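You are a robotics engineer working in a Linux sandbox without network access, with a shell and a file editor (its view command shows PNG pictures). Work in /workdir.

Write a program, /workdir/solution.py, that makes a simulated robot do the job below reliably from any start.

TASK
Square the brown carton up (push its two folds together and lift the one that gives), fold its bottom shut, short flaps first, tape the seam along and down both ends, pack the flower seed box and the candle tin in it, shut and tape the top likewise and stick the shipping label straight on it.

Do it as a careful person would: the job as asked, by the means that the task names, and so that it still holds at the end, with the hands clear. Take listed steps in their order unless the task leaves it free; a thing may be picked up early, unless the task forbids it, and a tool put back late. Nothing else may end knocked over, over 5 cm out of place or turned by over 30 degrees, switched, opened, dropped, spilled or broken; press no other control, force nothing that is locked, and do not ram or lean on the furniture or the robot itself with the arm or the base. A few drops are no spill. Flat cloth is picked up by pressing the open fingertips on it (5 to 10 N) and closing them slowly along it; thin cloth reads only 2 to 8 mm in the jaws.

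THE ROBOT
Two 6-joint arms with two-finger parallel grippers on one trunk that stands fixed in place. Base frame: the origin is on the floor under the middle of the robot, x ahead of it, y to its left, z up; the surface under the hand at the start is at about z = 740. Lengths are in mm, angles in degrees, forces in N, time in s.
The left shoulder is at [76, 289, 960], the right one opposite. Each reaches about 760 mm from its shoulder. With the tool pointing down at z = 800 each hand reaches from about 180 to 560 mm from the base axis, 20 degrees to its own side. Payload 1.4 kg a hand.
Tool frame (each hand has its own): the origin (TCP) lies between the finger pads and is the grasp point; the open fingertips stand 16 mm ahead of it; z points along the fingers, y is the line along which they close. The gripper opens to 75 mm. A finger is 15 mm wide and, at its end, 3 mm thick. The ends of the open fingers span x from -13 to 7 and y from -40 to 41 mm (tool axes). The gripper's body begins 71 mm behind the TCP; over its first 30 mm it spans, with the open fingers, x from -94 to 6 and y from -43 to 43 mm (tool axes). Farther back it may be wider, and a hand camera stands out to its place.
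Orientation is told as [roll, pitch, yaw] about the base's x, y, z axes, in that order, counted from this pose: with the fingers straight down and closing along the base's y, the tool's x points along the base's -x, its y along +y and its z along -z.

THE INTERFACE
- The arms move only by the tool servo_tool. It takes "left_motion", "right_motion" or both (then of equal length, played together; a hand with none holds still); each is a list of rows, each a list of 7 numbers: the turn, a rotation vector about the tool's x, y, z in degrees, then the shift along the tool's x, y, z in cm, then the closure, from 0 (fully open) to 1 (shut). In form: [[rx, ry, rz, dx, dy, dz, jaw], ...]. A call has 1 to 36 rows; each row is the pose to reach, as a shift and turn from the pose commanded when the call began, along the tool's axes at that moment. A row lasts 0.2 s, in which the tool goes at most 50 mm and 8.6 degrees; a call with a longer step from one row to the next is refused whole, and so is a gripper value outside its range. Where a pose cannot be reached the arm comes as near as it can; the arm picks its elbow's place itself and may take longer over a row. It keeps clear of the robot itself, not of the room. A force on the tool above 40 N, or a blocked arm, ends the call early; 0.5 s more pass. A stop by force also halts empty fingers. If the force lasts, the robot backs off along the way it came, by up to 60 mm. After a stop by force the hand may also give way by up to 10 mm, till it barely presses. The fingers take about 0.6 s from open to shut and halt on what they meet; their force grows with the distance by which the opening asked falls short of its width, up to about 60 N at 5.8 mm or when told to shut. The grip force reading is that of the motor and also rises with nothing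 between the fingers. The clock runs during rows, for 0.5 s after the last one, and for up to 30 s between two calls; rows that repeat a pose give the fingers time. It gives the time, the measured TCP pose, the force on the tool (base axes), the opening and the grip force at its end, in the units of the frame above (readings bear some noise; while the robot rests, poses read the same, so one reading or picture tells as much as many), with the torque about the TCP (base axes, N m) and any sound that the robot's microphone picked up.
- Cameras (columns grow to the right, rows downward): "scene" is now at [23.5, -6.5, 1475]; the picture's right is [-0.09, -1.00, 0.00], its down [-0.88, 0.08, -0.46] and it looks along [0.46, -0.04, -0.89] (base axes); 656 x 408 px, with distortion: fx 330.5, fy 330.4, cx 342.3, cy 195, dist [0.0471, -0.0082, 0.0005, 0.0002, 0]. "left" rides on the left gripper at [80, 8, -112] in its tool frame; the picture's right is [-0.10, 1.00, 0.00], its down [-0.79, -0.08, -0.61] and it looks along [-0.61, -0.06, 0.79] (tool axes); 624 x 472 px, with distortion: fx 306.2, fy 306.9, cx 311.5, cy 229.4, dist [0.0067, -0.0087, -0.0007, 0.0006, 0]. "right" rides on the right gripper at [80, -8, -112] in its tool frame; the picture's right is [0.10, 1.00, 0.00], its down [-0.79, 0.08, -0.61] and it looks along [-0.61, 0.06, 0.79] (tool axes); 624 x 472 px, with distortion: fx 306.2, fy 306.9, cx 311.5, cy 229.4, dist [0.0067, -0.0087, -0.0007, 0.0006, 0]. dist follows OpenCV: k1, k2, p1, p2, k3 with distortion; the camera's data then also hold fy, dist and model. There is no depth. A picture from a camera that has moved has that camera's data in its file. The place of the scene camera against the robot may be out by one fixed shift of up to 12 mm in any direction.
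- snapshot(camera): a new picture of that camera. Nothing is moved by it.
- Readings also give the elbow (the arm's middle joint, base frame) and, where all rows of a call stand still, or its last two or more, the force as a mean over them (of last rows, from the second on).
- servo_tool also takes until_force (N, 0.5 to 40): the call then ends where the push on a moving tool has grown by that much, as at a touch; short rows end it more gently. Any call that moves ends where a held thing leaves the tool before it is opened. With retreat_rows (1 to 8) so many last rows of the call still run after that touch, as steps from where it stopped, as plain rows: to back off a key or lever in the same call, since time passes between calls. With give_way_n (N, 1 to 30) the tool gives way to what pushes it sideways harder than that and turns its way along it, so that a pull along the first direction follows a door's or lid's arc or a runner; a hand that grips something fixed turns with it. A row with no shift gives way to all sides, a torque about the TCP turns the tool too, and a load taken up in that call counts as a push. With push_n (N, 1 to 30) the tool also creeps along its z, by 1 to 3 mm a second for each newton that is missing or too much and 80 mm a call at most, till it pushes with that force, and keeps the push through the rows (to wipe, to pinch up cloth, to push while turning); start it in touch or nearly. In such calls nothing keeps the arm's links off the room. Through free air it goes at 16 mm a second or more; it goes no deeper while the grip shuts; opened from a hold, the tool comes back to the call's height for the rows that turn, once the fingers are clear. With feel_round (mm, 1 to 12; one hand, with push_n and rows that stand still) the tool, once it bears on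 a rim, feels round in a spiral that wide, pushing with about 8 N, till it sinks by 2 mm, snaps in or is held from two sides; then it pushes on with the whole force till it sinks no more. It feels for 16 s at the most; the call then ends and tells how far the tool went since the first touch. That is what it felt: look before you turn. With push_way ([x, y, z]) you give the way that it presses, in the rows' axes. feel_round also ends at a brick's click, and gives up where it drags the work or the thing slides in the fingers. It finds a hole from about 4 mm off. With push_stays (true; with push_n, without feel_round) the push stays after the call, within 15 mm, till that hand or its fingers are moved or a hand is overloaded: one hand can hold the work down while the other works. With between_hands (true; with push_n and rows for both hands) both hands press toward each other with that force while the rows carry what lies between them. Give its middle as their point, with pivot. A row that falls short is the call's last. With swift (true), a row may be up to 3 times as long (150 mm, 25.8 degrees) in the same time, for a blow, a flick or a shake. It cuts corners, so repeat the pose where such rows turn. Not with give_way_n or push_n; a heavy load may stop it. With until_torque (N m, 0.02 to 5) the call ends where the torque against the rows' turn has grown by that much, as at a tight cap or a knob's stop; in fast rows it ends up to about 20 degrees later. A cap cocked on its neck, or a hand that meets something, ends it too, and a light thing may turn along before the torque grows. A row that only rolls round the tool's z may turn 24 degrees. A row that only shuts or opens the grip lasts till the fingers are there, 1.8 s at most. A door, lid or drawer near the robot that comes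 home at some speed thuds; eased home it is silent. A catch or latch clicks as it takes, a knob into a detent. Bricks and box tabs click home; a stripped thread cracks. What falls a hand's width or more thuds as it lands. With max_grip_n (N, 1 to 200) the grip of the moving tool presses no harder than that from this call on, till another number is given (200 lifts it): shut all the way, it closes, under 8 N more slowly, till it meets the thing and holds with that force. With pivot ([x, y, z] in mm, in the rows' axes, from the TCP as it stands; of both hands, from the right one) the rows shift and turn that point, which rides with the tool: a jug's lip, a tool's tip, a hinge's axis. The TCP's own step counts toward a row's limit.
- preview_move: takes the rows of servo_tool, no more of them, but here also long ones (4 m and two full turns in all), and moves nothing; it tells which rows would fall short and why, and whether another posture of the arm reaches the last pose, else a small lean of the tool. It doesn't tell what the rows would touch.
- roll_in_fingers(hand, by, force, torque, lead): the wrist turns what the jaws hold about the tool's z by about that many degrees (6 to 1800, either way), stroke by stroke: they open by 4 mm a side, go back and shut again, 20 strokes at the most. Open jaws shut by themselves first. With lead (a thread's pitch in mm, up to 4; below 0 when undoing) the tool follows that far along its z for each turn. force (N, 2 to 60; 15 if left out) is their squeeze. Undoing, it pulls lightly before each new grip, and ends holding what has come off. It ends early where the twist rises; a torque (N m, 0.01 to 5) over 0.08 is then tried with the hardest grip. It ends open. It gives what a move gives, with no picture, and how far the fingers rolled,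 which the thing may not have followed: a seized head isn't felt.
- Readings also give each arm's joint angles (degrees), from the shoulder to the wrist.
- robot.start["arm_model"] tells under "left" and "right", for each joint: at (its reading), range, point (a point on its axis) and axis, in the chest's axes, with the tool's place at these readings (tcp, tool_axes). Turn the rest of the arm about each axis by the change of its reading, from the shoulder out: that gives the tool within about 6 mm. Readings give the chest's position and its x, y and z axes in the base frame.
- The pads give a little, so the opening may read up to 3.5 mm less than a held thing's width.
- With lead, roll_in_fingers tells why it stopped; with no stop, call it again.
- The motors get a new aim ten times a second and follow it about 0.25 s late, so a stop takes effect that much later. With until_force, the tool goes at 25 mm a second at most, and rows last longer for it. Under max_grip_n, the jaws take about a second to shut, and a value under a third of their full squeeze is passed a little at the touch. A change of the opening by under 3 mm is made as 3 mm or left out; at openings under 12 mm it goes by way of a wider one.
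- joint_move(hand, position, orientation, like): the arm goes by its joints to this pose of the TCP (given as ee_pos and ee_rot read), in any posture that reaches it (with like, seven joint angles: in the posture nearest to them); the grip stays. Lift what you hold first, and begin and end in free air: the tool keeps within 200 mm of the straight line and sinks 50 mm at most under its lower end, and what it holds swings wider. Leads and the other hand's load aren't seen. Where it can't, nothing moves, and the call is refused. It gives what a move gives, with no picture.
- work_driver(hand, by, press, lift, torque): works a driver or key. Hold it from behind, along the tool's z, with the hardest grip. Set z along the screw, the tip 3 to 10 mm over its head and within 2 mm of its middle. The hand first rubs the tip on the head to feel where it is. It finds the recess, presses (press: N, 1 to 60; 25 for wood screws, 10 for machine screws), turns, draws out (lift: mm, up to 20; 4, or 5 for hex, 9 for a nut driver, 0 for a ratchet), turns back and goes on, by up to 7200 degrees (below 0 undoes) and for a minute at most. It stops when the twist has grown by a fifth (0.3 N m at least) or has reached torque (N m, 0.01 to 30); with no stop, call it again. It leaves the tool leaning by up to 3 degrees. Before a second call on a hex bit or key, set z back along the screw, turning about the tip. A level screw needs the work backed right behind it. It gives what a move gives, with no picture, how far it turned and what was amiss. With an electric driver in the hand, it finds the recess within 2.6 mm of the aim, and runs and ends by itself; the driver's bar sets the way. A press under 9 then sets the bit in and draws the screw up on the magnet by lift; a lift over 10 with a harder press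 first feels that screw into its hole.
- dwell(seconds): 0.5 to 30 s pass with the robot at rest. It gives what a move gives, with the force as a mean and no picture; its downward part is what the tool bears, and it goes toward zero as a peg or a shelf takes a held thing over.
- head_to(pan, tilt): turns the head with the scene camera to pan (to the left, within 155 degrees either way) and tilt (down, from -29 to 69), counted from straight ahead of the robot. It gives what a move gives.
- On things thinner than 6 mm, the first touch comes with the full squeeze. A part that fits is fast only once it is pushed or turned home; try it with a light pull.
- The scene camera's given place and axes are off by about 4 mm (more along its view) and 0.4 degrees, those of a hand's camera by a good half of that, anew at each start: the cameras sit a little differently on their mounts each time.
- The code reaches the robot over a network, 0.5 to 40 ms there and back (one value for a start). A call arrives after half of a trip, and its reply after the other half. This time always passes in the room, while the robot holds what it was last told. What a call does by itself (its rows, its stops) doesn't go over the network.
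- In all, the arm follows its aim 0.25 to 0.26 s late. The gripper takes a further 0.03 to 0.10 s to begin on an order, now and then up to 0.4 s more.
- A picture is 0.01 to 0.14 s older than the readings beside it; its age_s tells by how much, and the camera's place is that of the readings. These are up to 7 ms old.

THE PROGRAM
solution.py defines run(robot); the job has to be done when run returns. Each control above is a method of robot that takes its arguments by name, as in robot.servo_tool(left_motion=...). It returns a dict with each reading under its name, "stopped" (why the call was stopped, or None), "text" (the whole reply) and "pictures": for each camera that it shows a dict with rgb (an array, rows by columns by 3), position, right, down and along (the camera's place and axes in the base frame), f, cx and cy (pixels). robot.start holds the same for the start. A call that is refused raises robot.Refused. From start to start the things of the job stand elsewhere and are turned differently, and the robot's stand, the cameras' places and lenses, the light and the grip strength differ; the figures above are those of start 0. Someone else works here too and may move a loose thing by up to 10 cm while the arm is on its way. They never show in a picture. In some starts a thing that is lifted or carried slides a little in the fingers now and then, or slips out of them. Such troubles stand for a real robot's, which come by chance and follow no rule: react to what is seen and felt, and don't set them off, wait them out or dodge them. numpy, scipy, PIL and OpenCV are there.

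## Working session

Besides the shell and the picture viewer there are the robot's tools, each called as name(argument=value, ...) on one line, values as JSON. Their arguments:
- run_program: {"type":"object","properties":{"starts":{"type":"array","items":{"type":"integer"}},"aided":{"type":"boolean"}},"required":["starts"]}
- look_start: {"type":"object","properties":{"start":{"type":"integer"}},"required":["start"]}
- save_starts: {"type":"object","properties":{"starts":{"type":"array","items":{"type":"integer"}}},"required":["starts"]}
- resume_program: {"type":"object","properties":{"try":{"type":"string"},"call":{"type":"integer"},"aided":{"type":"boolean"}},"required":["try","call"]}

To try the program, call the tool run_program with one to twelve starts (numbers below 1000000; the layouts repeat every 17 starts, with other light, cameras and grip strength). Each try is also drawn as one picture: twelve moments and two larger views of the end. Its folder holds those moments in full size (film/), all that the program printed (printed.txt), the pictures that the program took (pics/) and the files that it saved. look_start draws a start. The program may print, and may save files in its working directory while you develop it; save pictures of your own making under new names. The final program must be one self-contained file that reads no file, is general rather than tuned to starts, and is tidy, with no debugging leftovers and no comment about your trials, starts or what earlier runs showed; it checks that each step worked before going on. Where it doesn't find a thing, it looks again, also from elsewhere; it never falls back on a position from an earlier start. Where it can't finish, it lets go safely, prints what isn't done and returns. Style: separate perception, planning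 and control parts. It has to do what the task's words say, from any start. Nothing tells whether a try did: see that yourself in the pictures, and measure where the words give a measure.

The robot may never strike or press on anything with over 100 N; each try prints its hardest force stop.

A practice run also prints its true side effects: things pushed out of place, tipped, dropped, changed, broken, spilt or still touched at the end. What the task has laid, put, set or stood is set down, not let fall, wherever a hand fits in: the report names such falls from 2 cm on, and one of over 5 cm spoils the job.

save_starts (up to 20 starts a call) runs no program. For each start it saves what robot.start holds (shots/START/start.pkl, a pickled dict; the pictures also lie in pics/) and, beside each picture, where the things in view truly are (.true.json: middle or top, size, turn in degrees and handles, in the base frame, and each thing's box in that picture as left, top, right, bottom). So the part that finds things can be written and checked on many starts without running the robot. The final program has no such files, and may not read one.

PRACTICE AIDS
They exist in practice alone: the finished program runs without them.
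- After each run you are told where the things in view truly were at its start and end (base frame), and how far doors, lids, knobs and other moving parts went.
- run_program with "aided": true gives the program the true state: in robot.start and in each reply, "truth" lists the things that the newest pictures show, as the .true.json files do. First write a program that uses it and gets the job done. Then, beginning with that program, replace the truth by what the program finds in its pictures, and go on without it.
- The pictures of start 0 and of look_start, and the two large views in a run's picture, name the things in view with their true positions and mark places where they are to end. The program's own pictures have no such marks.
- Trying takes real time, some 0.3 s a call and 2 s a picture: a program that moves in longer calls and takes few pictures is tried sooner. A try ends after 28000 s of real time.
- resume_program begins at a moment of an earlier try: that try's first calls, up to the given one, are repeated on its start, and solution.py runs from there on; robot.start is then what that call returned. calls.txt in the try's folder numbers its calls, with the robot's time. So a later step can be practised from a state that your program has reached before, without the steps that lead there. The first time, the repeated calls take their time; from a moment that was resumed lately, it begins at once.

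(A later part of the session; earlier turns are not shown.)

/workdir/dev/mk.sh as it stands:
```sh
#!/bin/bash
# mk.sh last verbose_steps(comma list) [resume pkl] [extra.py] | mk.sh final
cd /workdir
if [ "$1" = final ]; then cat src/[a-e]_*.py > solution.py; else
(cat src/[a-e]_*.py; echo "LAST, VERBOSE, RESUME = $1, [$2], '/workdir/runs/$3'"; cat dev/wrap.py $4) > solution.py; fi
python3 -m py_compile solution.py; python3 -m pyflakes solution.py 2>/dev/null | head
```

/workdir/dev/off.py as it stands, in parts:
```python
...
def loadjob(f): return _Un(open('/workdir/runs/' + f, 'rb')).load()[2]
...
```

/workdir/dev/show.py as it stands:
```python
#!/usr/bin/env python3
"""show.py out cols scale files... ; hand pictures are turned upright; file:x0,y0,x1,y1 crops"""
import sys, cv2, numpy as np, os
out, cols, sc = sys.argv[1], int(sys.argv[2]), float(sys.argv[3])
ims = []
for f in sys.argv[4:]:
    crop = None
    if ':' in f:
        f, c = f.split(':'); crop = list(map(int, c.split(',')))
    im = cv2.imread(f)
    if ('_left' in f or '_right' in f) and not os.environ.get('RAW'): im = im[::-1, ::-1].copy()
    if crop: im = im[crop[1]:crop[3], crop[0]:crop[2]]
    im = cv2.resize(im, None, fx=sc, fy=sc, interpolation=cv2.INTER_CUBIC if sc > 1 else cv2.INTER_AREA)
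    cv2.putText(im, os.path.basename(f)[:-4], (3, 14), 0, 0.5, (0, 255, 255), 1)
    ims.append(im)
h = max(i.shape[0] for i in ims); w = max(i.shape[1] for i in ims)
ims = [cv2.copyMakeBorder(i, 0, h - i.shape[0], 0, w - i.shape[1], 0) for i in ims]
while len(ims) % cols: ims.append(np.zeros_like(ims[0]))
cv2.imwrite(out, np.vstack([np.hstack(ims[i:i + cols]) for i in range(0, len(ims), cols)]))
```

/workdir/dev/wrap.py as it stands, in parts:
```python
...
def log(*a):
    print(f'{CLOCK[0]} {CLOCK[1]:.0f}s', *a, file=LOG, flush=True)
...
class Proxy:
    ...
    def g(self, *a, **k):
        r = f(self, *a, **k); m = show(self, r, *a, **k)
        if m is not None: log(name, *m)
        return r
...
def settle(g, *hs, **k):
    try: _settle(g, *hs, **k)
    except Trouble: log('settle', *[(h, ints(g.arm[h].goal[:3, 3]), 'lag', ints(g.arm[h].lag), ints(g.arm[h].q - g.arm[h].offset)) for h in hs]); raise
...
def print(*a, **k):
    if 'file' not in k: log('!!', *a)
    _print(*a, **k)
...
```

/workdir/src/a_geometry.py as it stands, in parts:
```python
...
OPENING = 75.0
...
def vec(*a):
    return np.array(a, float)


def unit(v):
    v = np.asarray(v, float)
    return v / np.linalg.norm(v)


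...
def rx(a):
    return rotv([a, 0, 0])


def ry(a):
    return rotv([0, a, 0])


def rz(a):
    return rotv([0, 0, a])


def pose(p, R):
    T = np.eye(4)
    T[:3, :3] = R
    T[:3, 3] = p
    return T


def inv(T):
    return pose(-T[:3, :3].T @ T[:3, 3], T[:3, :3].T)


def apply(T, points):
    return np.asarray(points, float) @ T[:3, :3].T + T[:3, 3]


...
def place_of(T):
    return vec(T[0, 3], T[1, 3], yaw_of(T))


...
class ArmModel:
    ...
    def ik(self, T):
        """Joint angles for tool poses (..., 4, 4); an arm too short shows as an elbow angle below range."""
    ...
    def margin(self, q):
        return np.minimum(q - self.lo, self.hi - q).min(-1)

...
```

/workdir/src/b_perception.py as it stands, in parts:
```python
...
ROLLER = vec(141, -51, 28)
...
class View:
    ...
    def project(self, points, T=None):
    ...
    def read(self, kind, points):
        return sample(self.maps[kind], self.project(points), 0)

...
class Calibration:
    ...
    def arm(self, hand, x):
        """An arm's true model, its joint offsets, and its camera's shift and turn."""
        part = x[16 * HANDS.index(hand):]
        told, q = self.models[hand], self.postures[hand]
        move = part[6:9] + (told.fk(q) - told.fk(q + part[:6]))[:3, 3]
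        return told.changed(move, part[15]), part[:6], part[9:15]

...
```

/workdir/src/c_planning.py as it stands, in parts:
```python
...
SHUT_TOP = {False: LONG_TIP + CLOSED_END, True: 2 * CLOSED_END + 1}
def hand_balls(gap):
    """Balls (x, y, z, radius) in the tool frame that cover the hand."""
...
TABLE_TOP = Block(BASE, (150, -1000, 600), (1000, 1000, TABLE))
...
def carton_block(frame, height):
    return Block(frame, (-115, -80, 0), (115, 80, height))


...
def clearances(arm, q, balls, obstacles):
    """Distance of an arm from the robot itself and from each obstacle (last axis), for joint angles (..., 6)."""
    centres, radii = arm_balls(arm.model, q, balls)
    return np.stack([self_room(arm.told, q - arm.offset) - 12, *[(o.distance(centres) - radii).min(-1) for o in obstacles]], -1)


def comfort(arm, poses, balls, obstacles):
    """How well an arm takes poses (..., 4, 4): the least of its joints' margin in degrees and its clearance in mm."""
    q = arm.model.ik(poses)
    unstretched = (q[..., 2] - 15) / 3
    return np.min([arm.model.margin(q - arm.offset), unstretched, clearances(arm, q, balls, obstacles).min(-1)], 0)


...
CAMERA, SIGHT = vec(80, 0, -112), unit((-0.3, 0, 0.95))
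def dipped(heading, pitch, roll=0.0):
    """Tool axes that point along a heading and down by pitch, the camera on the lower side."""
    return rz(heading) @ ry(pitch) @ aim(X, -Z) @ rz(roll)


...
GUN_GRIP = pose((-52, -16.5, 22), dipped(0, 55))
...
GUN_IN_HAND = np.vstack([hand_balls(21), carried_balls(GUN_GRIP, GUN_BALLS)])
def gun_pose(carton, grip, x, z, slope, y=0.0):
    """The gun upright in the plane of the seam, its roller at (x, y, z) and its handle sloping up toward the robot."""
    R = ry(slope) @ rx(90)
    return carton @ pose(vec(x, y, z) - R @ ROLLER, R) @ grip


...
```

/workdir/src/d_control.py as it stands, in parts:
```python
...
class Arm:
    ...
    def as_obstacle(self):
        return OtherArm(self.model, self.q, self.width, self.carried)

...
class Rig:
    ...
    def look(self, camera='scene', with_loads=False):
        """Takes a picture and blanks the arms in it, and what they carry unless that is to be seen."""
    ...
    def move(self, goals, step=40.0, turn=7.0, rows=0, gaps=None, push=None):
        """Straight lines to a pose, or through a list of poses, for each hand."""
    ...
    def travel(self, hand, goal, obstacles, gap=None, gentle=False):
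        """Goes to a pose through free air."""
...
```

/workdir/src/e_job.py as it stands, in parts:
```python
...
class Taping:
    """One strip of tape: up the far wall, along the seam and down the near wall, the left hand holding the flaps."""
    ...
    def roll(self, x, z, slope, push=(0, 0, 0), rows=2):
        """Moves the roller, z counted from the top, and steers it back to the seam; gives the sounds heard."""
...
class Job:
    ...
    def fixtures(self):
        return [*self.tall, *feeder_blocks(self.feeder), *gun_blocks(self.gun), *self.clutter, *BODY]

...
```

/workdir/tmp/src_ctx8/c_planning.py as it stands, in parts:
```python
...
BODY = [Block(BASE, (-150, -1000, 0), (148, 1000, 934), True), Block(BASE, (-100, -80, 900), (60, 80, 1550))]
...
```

View /workdir/runs/111_start114/far134.png

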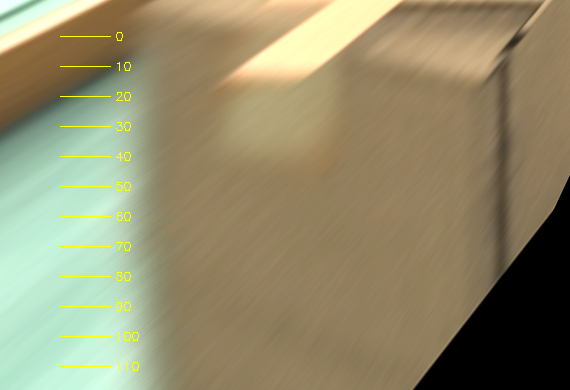

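```bash
cd /workdir && cat > tmp/plate.py <<'E'
def side_pic(t, name):
    rig = t.rig; v = rig.look('left'); g = rig.right.pose @ inv(t.grip)
    Xg, Yg = np.meshgrid(np.arange(-70, 190, .5), np.arange(80, -130, -.5))
    px = v.project(apply(g, np.stack([Xg, Yg, 1 + 0 * Xg], -1))).astype(np.float32); im = cv2.remap(v.rgb, px[..., 0], px[..., 1], cv2.INTER_CUBIC)
    im = np.clip(im * 1.5, 0, 255).astype(np.uint8)
    P = lambda x, y: (int((x + 70) * 2), int((80 - y) * 2))
    cv2.circle(im, P(141, -51), 20, (255, 0, 0)); cv2.circle(im, P(39, 8), 109, (255, 0, 0))
    gx = inv(t.carton)[:3, :3] @ g[:3, 0]; log('slope read', round(math.degrees(math.atan2(-gx[2], gx[0])), 1))
    cv2.imwrite(name + '.png', im[..., ::-1])
def lay(t, near):
    rig = t.rig; arm = rig.left; target = apply(t.carton, (120, 25, t.top)); rnd = np.random.default_rng(0); poses = []
    for h, p, r, d in rnd.uniform((-150, 5, -180, 190), (0, 70, 180, 280), (8000, 4)):
        R = dipped(h, p, r); poses.append(pose(target - d * R @ unit((-0.1, rnd.uniform(-.4, .4), 0.95)) - R @ CAMERA, R))
    obs = [*t.obstacles, carton_block(t.carton, t.top + 60)]
    poses = np.array(poses); ease = comfort(arm, poses, hand_balls(OPENING), [*obs, *BODY, rig.right.as_obstacle()])
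    cam = poses[:, :3, 3] + poses[:, :3, :3] @ CAMERA - target
    i = ((cam @ (t.carton[:3, 1] + 0.1 * t.carton[:3, 0])) / np.linalg.norm(cam, axis=1) - 5 * (ease < 12)).argmax()
    rig.travel('left', poses[i], obs, OPENING); side_pic(t, 'g0')
    rig.move(dict(right=gun_pose(t.carton, t.grip, 142, t.top - 50, 70)), 15); rig.settle('right')
    t.roll(133, -62, 73); t.roll(123, -62, 73, rows=3); t.roll(125, -62, 73, (-1, 0, 0), 4); side_pic(t, 'g1')
    raise RuntimeError
Taping.lay = lay
E
dev/mk.sh 11 "" 105_start114/state10.pkl tmp/plate.py
```

```text
(no output)
```

resume_program(try="105_start114", call=433)

```text
start 114: the program ran to its end; ended at 575 s after 65 calls; force stops 0; side effects: wo gun is still touched; picture: runs/112_start114/film.png
truly, at the start (base frame, mm): brown carton middle [445.0, -132.0, 742.0], turned -78.0 degrees; flower seed box middle [276.0, 130.0, 760.0], turned 114.0 degrees; brown carton inside top [402.0, -142.0, 818.0], turned -78.0 degrees; candle tin middle [300.0, 231.0, 761.0], turned -129.0 degrees; shipping label middle [593.0, 71.0, 815.0], turned -86.0 degrees; brown carton left bottom flap middle [355.0, -116.0, 748.0], turned to 0.0 degrees (shut 90.0, open 0.0); brown carton front bottom flap middle [359.0, -151.0, 742.0], turned to 0.0 degrees (shut 90.0, open 0.0); brown carton left wall middle [438.0, -98.0, 748.0], turned to 2.0 degrees (shut 90.0, open 0.0); spare tape roll middle [385.0, 355.0, 764.0], turned -90.0 degrees; brown carton back bottom flap middle [391.0, -298.0, 751.0], turned to 0.0 degrees (shut 90.0, open 0.0); brown carton left top flap middle [521.0, -80.0, 748.0], turned to 0.0 degrees (shut 90.0, open 0.0); brown carton front top flap middle [532.0, -113.0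, 742.0], turned to 0.0 degrees (shut 90.0, open 0.0); brown carton back wall middle [477.0, -279.0, 751.0], turned to 178.0 degrees (shut 90.0, open 0.0); label feeder middle [619.0, 72.0, 777.0], turned -86.0 degrees; spare printer roll middle [605.0, 325.0, 780.0], turned -90.0 degrees; brown carton back top flap middle [564.0, -260.0, 751.0], turned to 0.0 degrees (shut 90.0, open 0.0)
truly, at the end (base frame, mm): brown carton middle [419.0, -52.0, 866.0], turned -179.0 degrees; flower seed box middle [403.0, 240.0, 760.0], turned -179.0 degrees; brown carton inside top [420.0, -128.0, 911.0], turned -179.0 degrees; candle tin middle [300.0, 231.0, 761.0], turned -129.0 degrees; shipping label middle [593.0, 71.0, 815.0], turned -86.0 degrees; green tape gun middle [559.0, -132.0, 1007.0], turned 1.0 degrees; brown carton left bottom flap middle [491.0, -126.0, 914.0], turned to 88.7 degrees (shut 90.0, open 0.0); brown carton front bottom flap middle [420.0, -82.0, 940.0], turned to 52.8 degrees (shut 90.0, open 0.0); brown carton back bottom flap middle [414.0, -175.0, 940.0], turned to 53.1 degrees (shut 90.0, open 0.0); brown carton left wall middle [529.0, -128.0, 866.0], turned to 87.5 degrees (shut 90.0, open 0.0); brown carton right bottom flap middle [343.0, -131.0, 914.0], turned to 88.7 degrees (shut 90.0, open 0.0); brown carton back wall middle [415.0, -205.0, 866.0], turned to 92.5 degrees (shut 90.0, open 0.0); label feeder middle [619.0, 72.0, 777.0], turned -86.0 degrees; brown carton left top flap middle [528.0, -128.0, 782.0], turned to 1.2 degrees (shut 90.0, open 0.0); brown carton right wall middle [305.0, -130.0, 866.0], turned to 87.5 degrees (shut 90.0, open 0.0); brown carton front top flap middle [419.0, -53.0, 778.0], turned to 1.3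 degrees (shut 90.0, open 0.0)
truly, parts that move: brown carton left bottom flap turns from 90 (shut) to 0 (open) degrees: 0 at the start, 0 to 89 on the way, 88.7 at the end; brown carton front bottom flap turns from 90 (shut) to 0 (open) degrees: 0 at the start, 0 to 52.9 on the way, 52.8 at the end; brown carton left wall turns from 90 (shut) to 0 (open) degrees: 2 at the start, 2 to 87.5 on the way, 87.5 at the end; brown carton back bottom flap turns from 90 (shut) to 0 (open) degrees: 0 at the start, 0 to 53.3 on the way, 53.1 at the end; brown carton left top flap turns from 90 (shut) to 0 (open) degrees: 0 at the start, 0 to 1.2 on the way, 1.2 at the end; brown carton front top flap turns from 90 (shut) to 0 (open) degrees: 0 at the start, 0 to 1.3 on the way, 1.3 at the end; brown carton back wall turns from 90 (shut) to 0 (open) degrees: 178 at the start, 92.5 to 178 on the way, 92.5 at the end; brown carton back top flap turns from 90 (shut) to 0 (open) degrees: 0 at the start, 0 to 1.4 on the way, 1.4 at the end
[10:433] Traceback (most recent call last):
  File "solution.py", line 2749, in run
    if not job.attempt(step):
           ~~~~~~~~~~~^^^^^^
  File "solution.py", line 2604, in attempt
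    if step():
       ~~~~^^
  File "solution.py", line 1833, in <lambda>
    ('fold the bottom shut', lambda: self.fold_end(False)), ('tape the bottom', lambda: self.tape_end(False)),
                                                                                        ~~~~~~~~~~~~~^^^^^^^
  File "solution.py", line 2449, in tape_end
    taping.lay(NEAR_SLOPE - 4 * (laid > LONG))
    ~~~~~~~~~~^^^^^^^^^^^^^^^^^^^^^^^^^^^^^^^^
  File "solution.py", line 2775, in lay
    raise RuntimeError
RuntimeError
```

```bash
cd /workdir && grep "slope read\| roll " runs/112_start114/log.txt; RAW=1 python3 dev/show.py tmp/f.png 3 0.9 runs/112_start114/g0.png runs/112_start114/g1.png $(ls runs/112_start114/pics/*_left.png | tail -1)
```

```text
482 566s slope read 62.2
492 571s roll 133 -62 [136.   2. -57.] 
494 572s roll 123 -62 [126.   1. -62.] 
496 574s roll 125 -62 [120.   0. -61.] 
498 575s slope read 74.0
```

View /workdir/tmp/f.png

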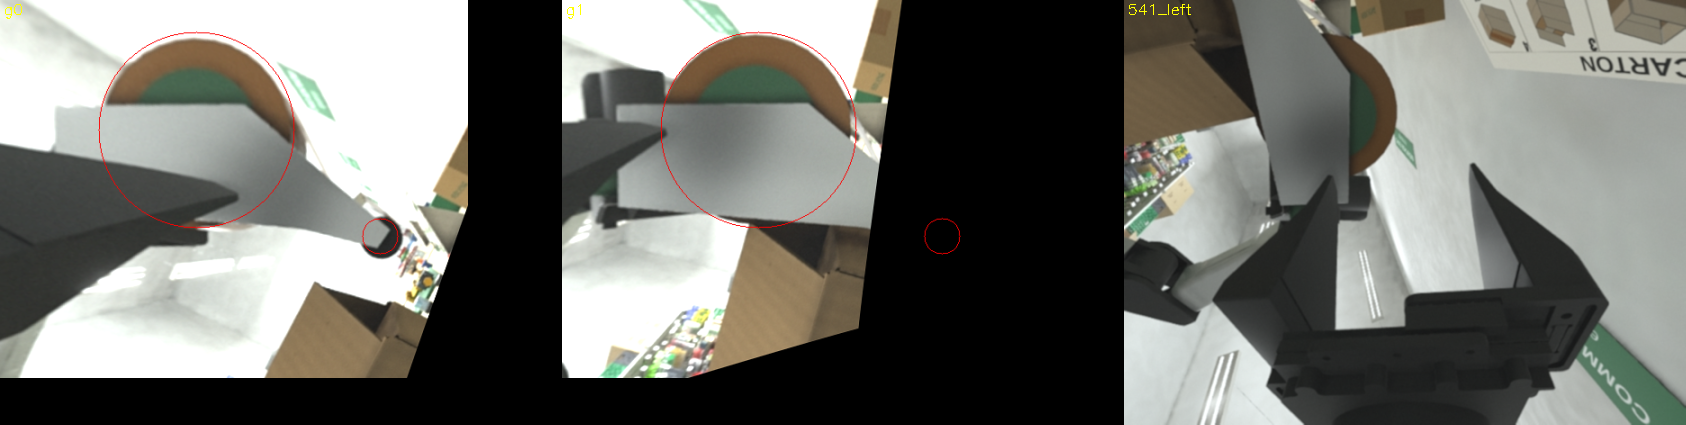

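```bash
cd /workdir; python3 - <<'E'
exec(open('/workdir/dev/off.py').read())
def gp(carton,x,z,s,yaw):
    R=rz(yaw)@ry(s)@rx(90); return carton@pose(vec(x,0,z)-R@ROLLER,R)@GUN_GRIP
for d in ('103_start82','103_start84','103_start88','103_start90','103_start95','103_start98','105_start113'):
    job=loadjob(d+'/state15.pkl'); arm=job.rig.right; print(d,place_of(job.poster))
    for place,up in ((job.places.top_along,True),):
        for s,yaw in ((70,0),(76,0),(76,-5),(79,-5)):
            q=arm.model.ik(gp(place,130,SHUT_TOP[up]-62,s,yaw)); c=clearances(arm,q,GUN_IN_HAND,[TABLE_TOP,*job.fixtures()])
            if d in ('103_start82','103_start84','103_start98') or yaw: print('  ',s,yaw,q.round(),'margin',arm.model.margin(q-arm.offset).round(),c[:4].round(),c[4:].min().round())
E
```

```text
103_start82 [ 755. -295.  -12.]
   70 0 [ 6. 49. 62. 57. 33. 80.] margin 30.0 [172.  27. 206. 236.] 40.0
   76 0 [ 7. 61. 38. 74. 34. 81.] margin 12.0 [161.  28. 196. 223.] 36.0
   76 -5 [ 7. 52. 56. 58. 35. 90.] margin 28.0 [181.  27. 194. 222.] 36.0
   79 -5 [ 7. 58. 44. 67. 35. 90.] margin 19.0 [170.  28. 189. 216.] 35.0
103_start84 [ 545. -280.   -6.]
   70 0 [ 5. 45. 68. 56. 33. 78.] margin 31.0 [177.  28.  10.  36.] 15.0
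   76 0 [ 6. 56. 48. 71. 34. 79.] margin 16.0 [166.  28.  -0.  23.] 15.0
   76 -5 [ 6. 48. 63. 57. 35. 88.] margin 30.0 [184.  27.  -1.  22.] 16.0
   79 -5 [ 6. 53. 53. 65. 35. 88.] margin 22.0 [174.  28.  -7.  16.] 16.0
103_start88 [ 700. -190.    4.]
   76 -5 [-3. 48. 63. 53. 35. 93.] margin 29.0 [189.  28.  79. 135.] 71.0
   79 -5 [-4. 54. 52. 61. 35. 93.] margin 27.0 [180.  28.  74. 128.] 72.0
103_start90 [ 795. -400.    6.]
   76 -5 [-1. 50. 60. 56. 35. 90.] margin 24.0 [185.  28. 154. 240.] 16.0
   79 -5 [-1. 55. 50. 64. 35. 90.] margin 23.0 [175.  28. 148. 233.] 14.0
103_start95 [ 660. -160.    2.]
   76 -5 [ 7. 53. 54. 59. 35. 89.] margin 26.0 [178.  28.  71. 127.] 111.0
   79 -5 [ 7. 60. 41. 69. 35. 89.] margin 16.0 [166.  28.  65. 121.] 108.0
103_start98 [ 575. -295.  -10.]
   70 0 [ 1. 46. 67. 51. 34. 84.] margin 34.0 [189.  28.  14.  33.] 58.0
   76 0 [ 1. 57. 46. 67. 34. 85.] margin 20.0 [171.  28.   3.  20.] 57.0
   76 -5 [ 1. 49. 61. 53. 36. 94.] margin 26.0 [189.  28.   2.  20.] 58.0
   79 -5 [ 1. 55. 50. 61. 35. 93.] margin 26.0 [179.  28.  -3.  13.] 58.0
105_start113 [ 685. -175.   -6.]
   76 -5 [ 4. 53. 55. 56. 35. 92.] margin 25.0 [182.  27.  92. 141.] 117.0
   79 -5 [ 4. 59. 43. 65. 35. 92.] margin 20.0 [170.  28.  86. 134.] 108.0
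```

```bash
cd /workdir; ls; cat dev/mk.sh; wc -l src/*; grep -n "FAR_SLOPE\|NEAR_SLOPE\|def gun_pose\|def taping_key_poses\|gun_pose(" src/*.py
```

```text
__pycache__
dev
pics
runs
shots
solution.py
src
src_ctx12
start0
tmp
#!/bin/bash
# mk.sh last verbose_steps(comma list) [resume pkl] [extra.py] | mk.sh final
cd /workdir
if [ "$1" = final ]; then cat src/[a-e]_*.py > solution.py; else
(cat src/[a-e]_*.py; echo "LAST, VERBOSE, RESUME = $1, [$2], '/workdir/runs/$3'"; cat dev/wrap.py $4) > solution.py; fi
python3 -m py_compile solution.py; python3 -m pyflakes solution.py 2>/dev/null | head
   255 src/a_geometry.py
   590 src/b_perception.py
   583 src/c_planning.py
   254 src/d_control.py
   945 src/e_job.py
  2627 total
src/c_planning.py:412:def gun_pose(carton, grip, x, z, slope, y=0.0):
src/c_planning.py:441:FAR_SLOPE, NEAR_SLOPE = 70.0, 44.0
src/c_planning.py:445:    return np.interp(x, (-76, -56, 56, 112), (NEAR_SLOPE + 3, NEAR_SLOPE + 5, FAR_SLOPE - 4, FAR_SLOPE))
src/c_planning.py:448:def taping_key_poses(carton, upright):
src/c_planning.py:450:    right = [(142, -50, FAR_SLOPE), (127, 16, FAR_SLOPE), (56, 9, top_slope(56)), (-56, 9, top_slope(-56)), (-133, 16, NEAR_SLOPE),
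src/c_planning.py:451:             (-133, -17, NEAR_SLOPE), (-123, -60, NEAR_SLOPE), (-140, -55, NEAR_SLOPE + 8)]
src/c_planning.py:452:    return dict(right=[gun_pose(carton, GUN_GRIP, x, top + z, slope) for x, z, slope in right],
src/e_job.py:18:        goals = dict(right=gun_pose(self.carton, self.grip, x + self.bias[0], self.top + z + self.bias[2], slope, self.bias[1]))
src/e_job.py:44:        rig.travel('right', gun_pose(self.carton, self.grip, 150, self.top + 25, 62), [*self.obstacles, block], gentle=True)
src/e_job.py:57:            self.rig.move(dict(right=gun_pose(self.carton, self.grip, 142 + self.bias[0], self.top - 50, FAR_SLOPE)), 15)
src/e_job.py:59:            self.roll(133, -66, FAR_SLOPE + 3)
src/e_job.py:60:            self.roll(123, -69, FAR_SLOPE + 3, rows=3)
src/e_job.py:62:            heard = self.roll(125, -69, FAR_SLOPE + 3, (-force, 0, 0), 4)
src/e_job.py:64:                heard += self.roll(125, z, FAR_SLOPE - z / 23, (-force, 0, 0))
src/e_job.py:66:            if 'rip' in heard + self.roll(127, -10, FAR_SLOPE, rows=4):
src/e_job.py:67:                self.roll(127, 16, FAR_SLOPE)
src/e_job.py:106:        slope = np.clip(slope + tilt, NEAR_SLOPE + 8, 60)
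src/e_job.py:108:        self.rig.move(dict(right=gun_pose(self.carton, self.grip, -150 + self.bias[0], self.top + 35, slope)), 20)
src/e_job.py:767:            taping.lay(NEAR_SLOPE - 4 * (laid > LONG))
```

```bash
cd /workdir; cat tmp/far.py
```

```text
def far_look(job, z):
    c = facing(job.carton.frame, 0); target = apply(c, (112, 0, z)); rnd = np.random.default_rng(0)
    for hand in ('left',):
        arm = job.rig.arm[hand]; poses = []
        for h, p, r, d in rnd.uniform((-180, 25, -180, 170), (180, 80, 180, 300), (8000, 4)):
            R = dipped(h, p, r); poses.append(pose(target - d * R @ unit((-0.2, rnd.uniform(-.6, .6), 0.95)) - R @ CAMERA, R))
        poses = np.array(poses); ease = comfort(arm, poses, hand_balls(OPENING), [*job.in_transit(), *BODY])
        cam = poses[:, :3, 3] + poses[:, :3, :3] @ CAMERA - target
        good = (cam @ c[:3, 0]) / np.linalg.norm(cam, axis=1) - 5 * (ease < 9); i = good.argmax(); log('far', hand, good[i])
        try:
            job.rig.travel(hand, poses[i], job.in_transit(), OPENING); v = job.rig.look(hand)
            cv2.imwrite(f'far{z}.png', rectify(v, c, 113, z + 45)[..., ::-1])
        except Trouble as t: log(t)
        job.park()
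_tape_end = Job.tape_end
def tape_end(job, upright):
    r = _tape_end(job, upright)
    if r and (upright or LAST == 11): far_look(job, 60 if upright else 134)
    return r
Job.tape_end = tape_end
def rectify(v, frame, x, top, ys=(-95,95), zs=None):
    zs = zs or (top+12, top-118)
    Yg,Zg=np.meshgrid(np.arange(*ys,1/3),np.arange(*zs,-1/3))
    px=v.project(apply(frame,np.stack([x+0*Yg,Yg,Zg],-1))).astype(np.float32)
    im=cv2.remap(v.rgb,px[...,0],px[...,1],cv2.INTER_CUBIC); im=np.clip(im*1.8,0,255).astype(np.uint8)
    for d in range(0,111,10):
        r=int((12+d)*3); cv2.line(im,(60,r),(110,r),(255,255,0),1); cv2.putText(im,str(d),(115,r+4),0,.4,(255,255,0))
    return im
```

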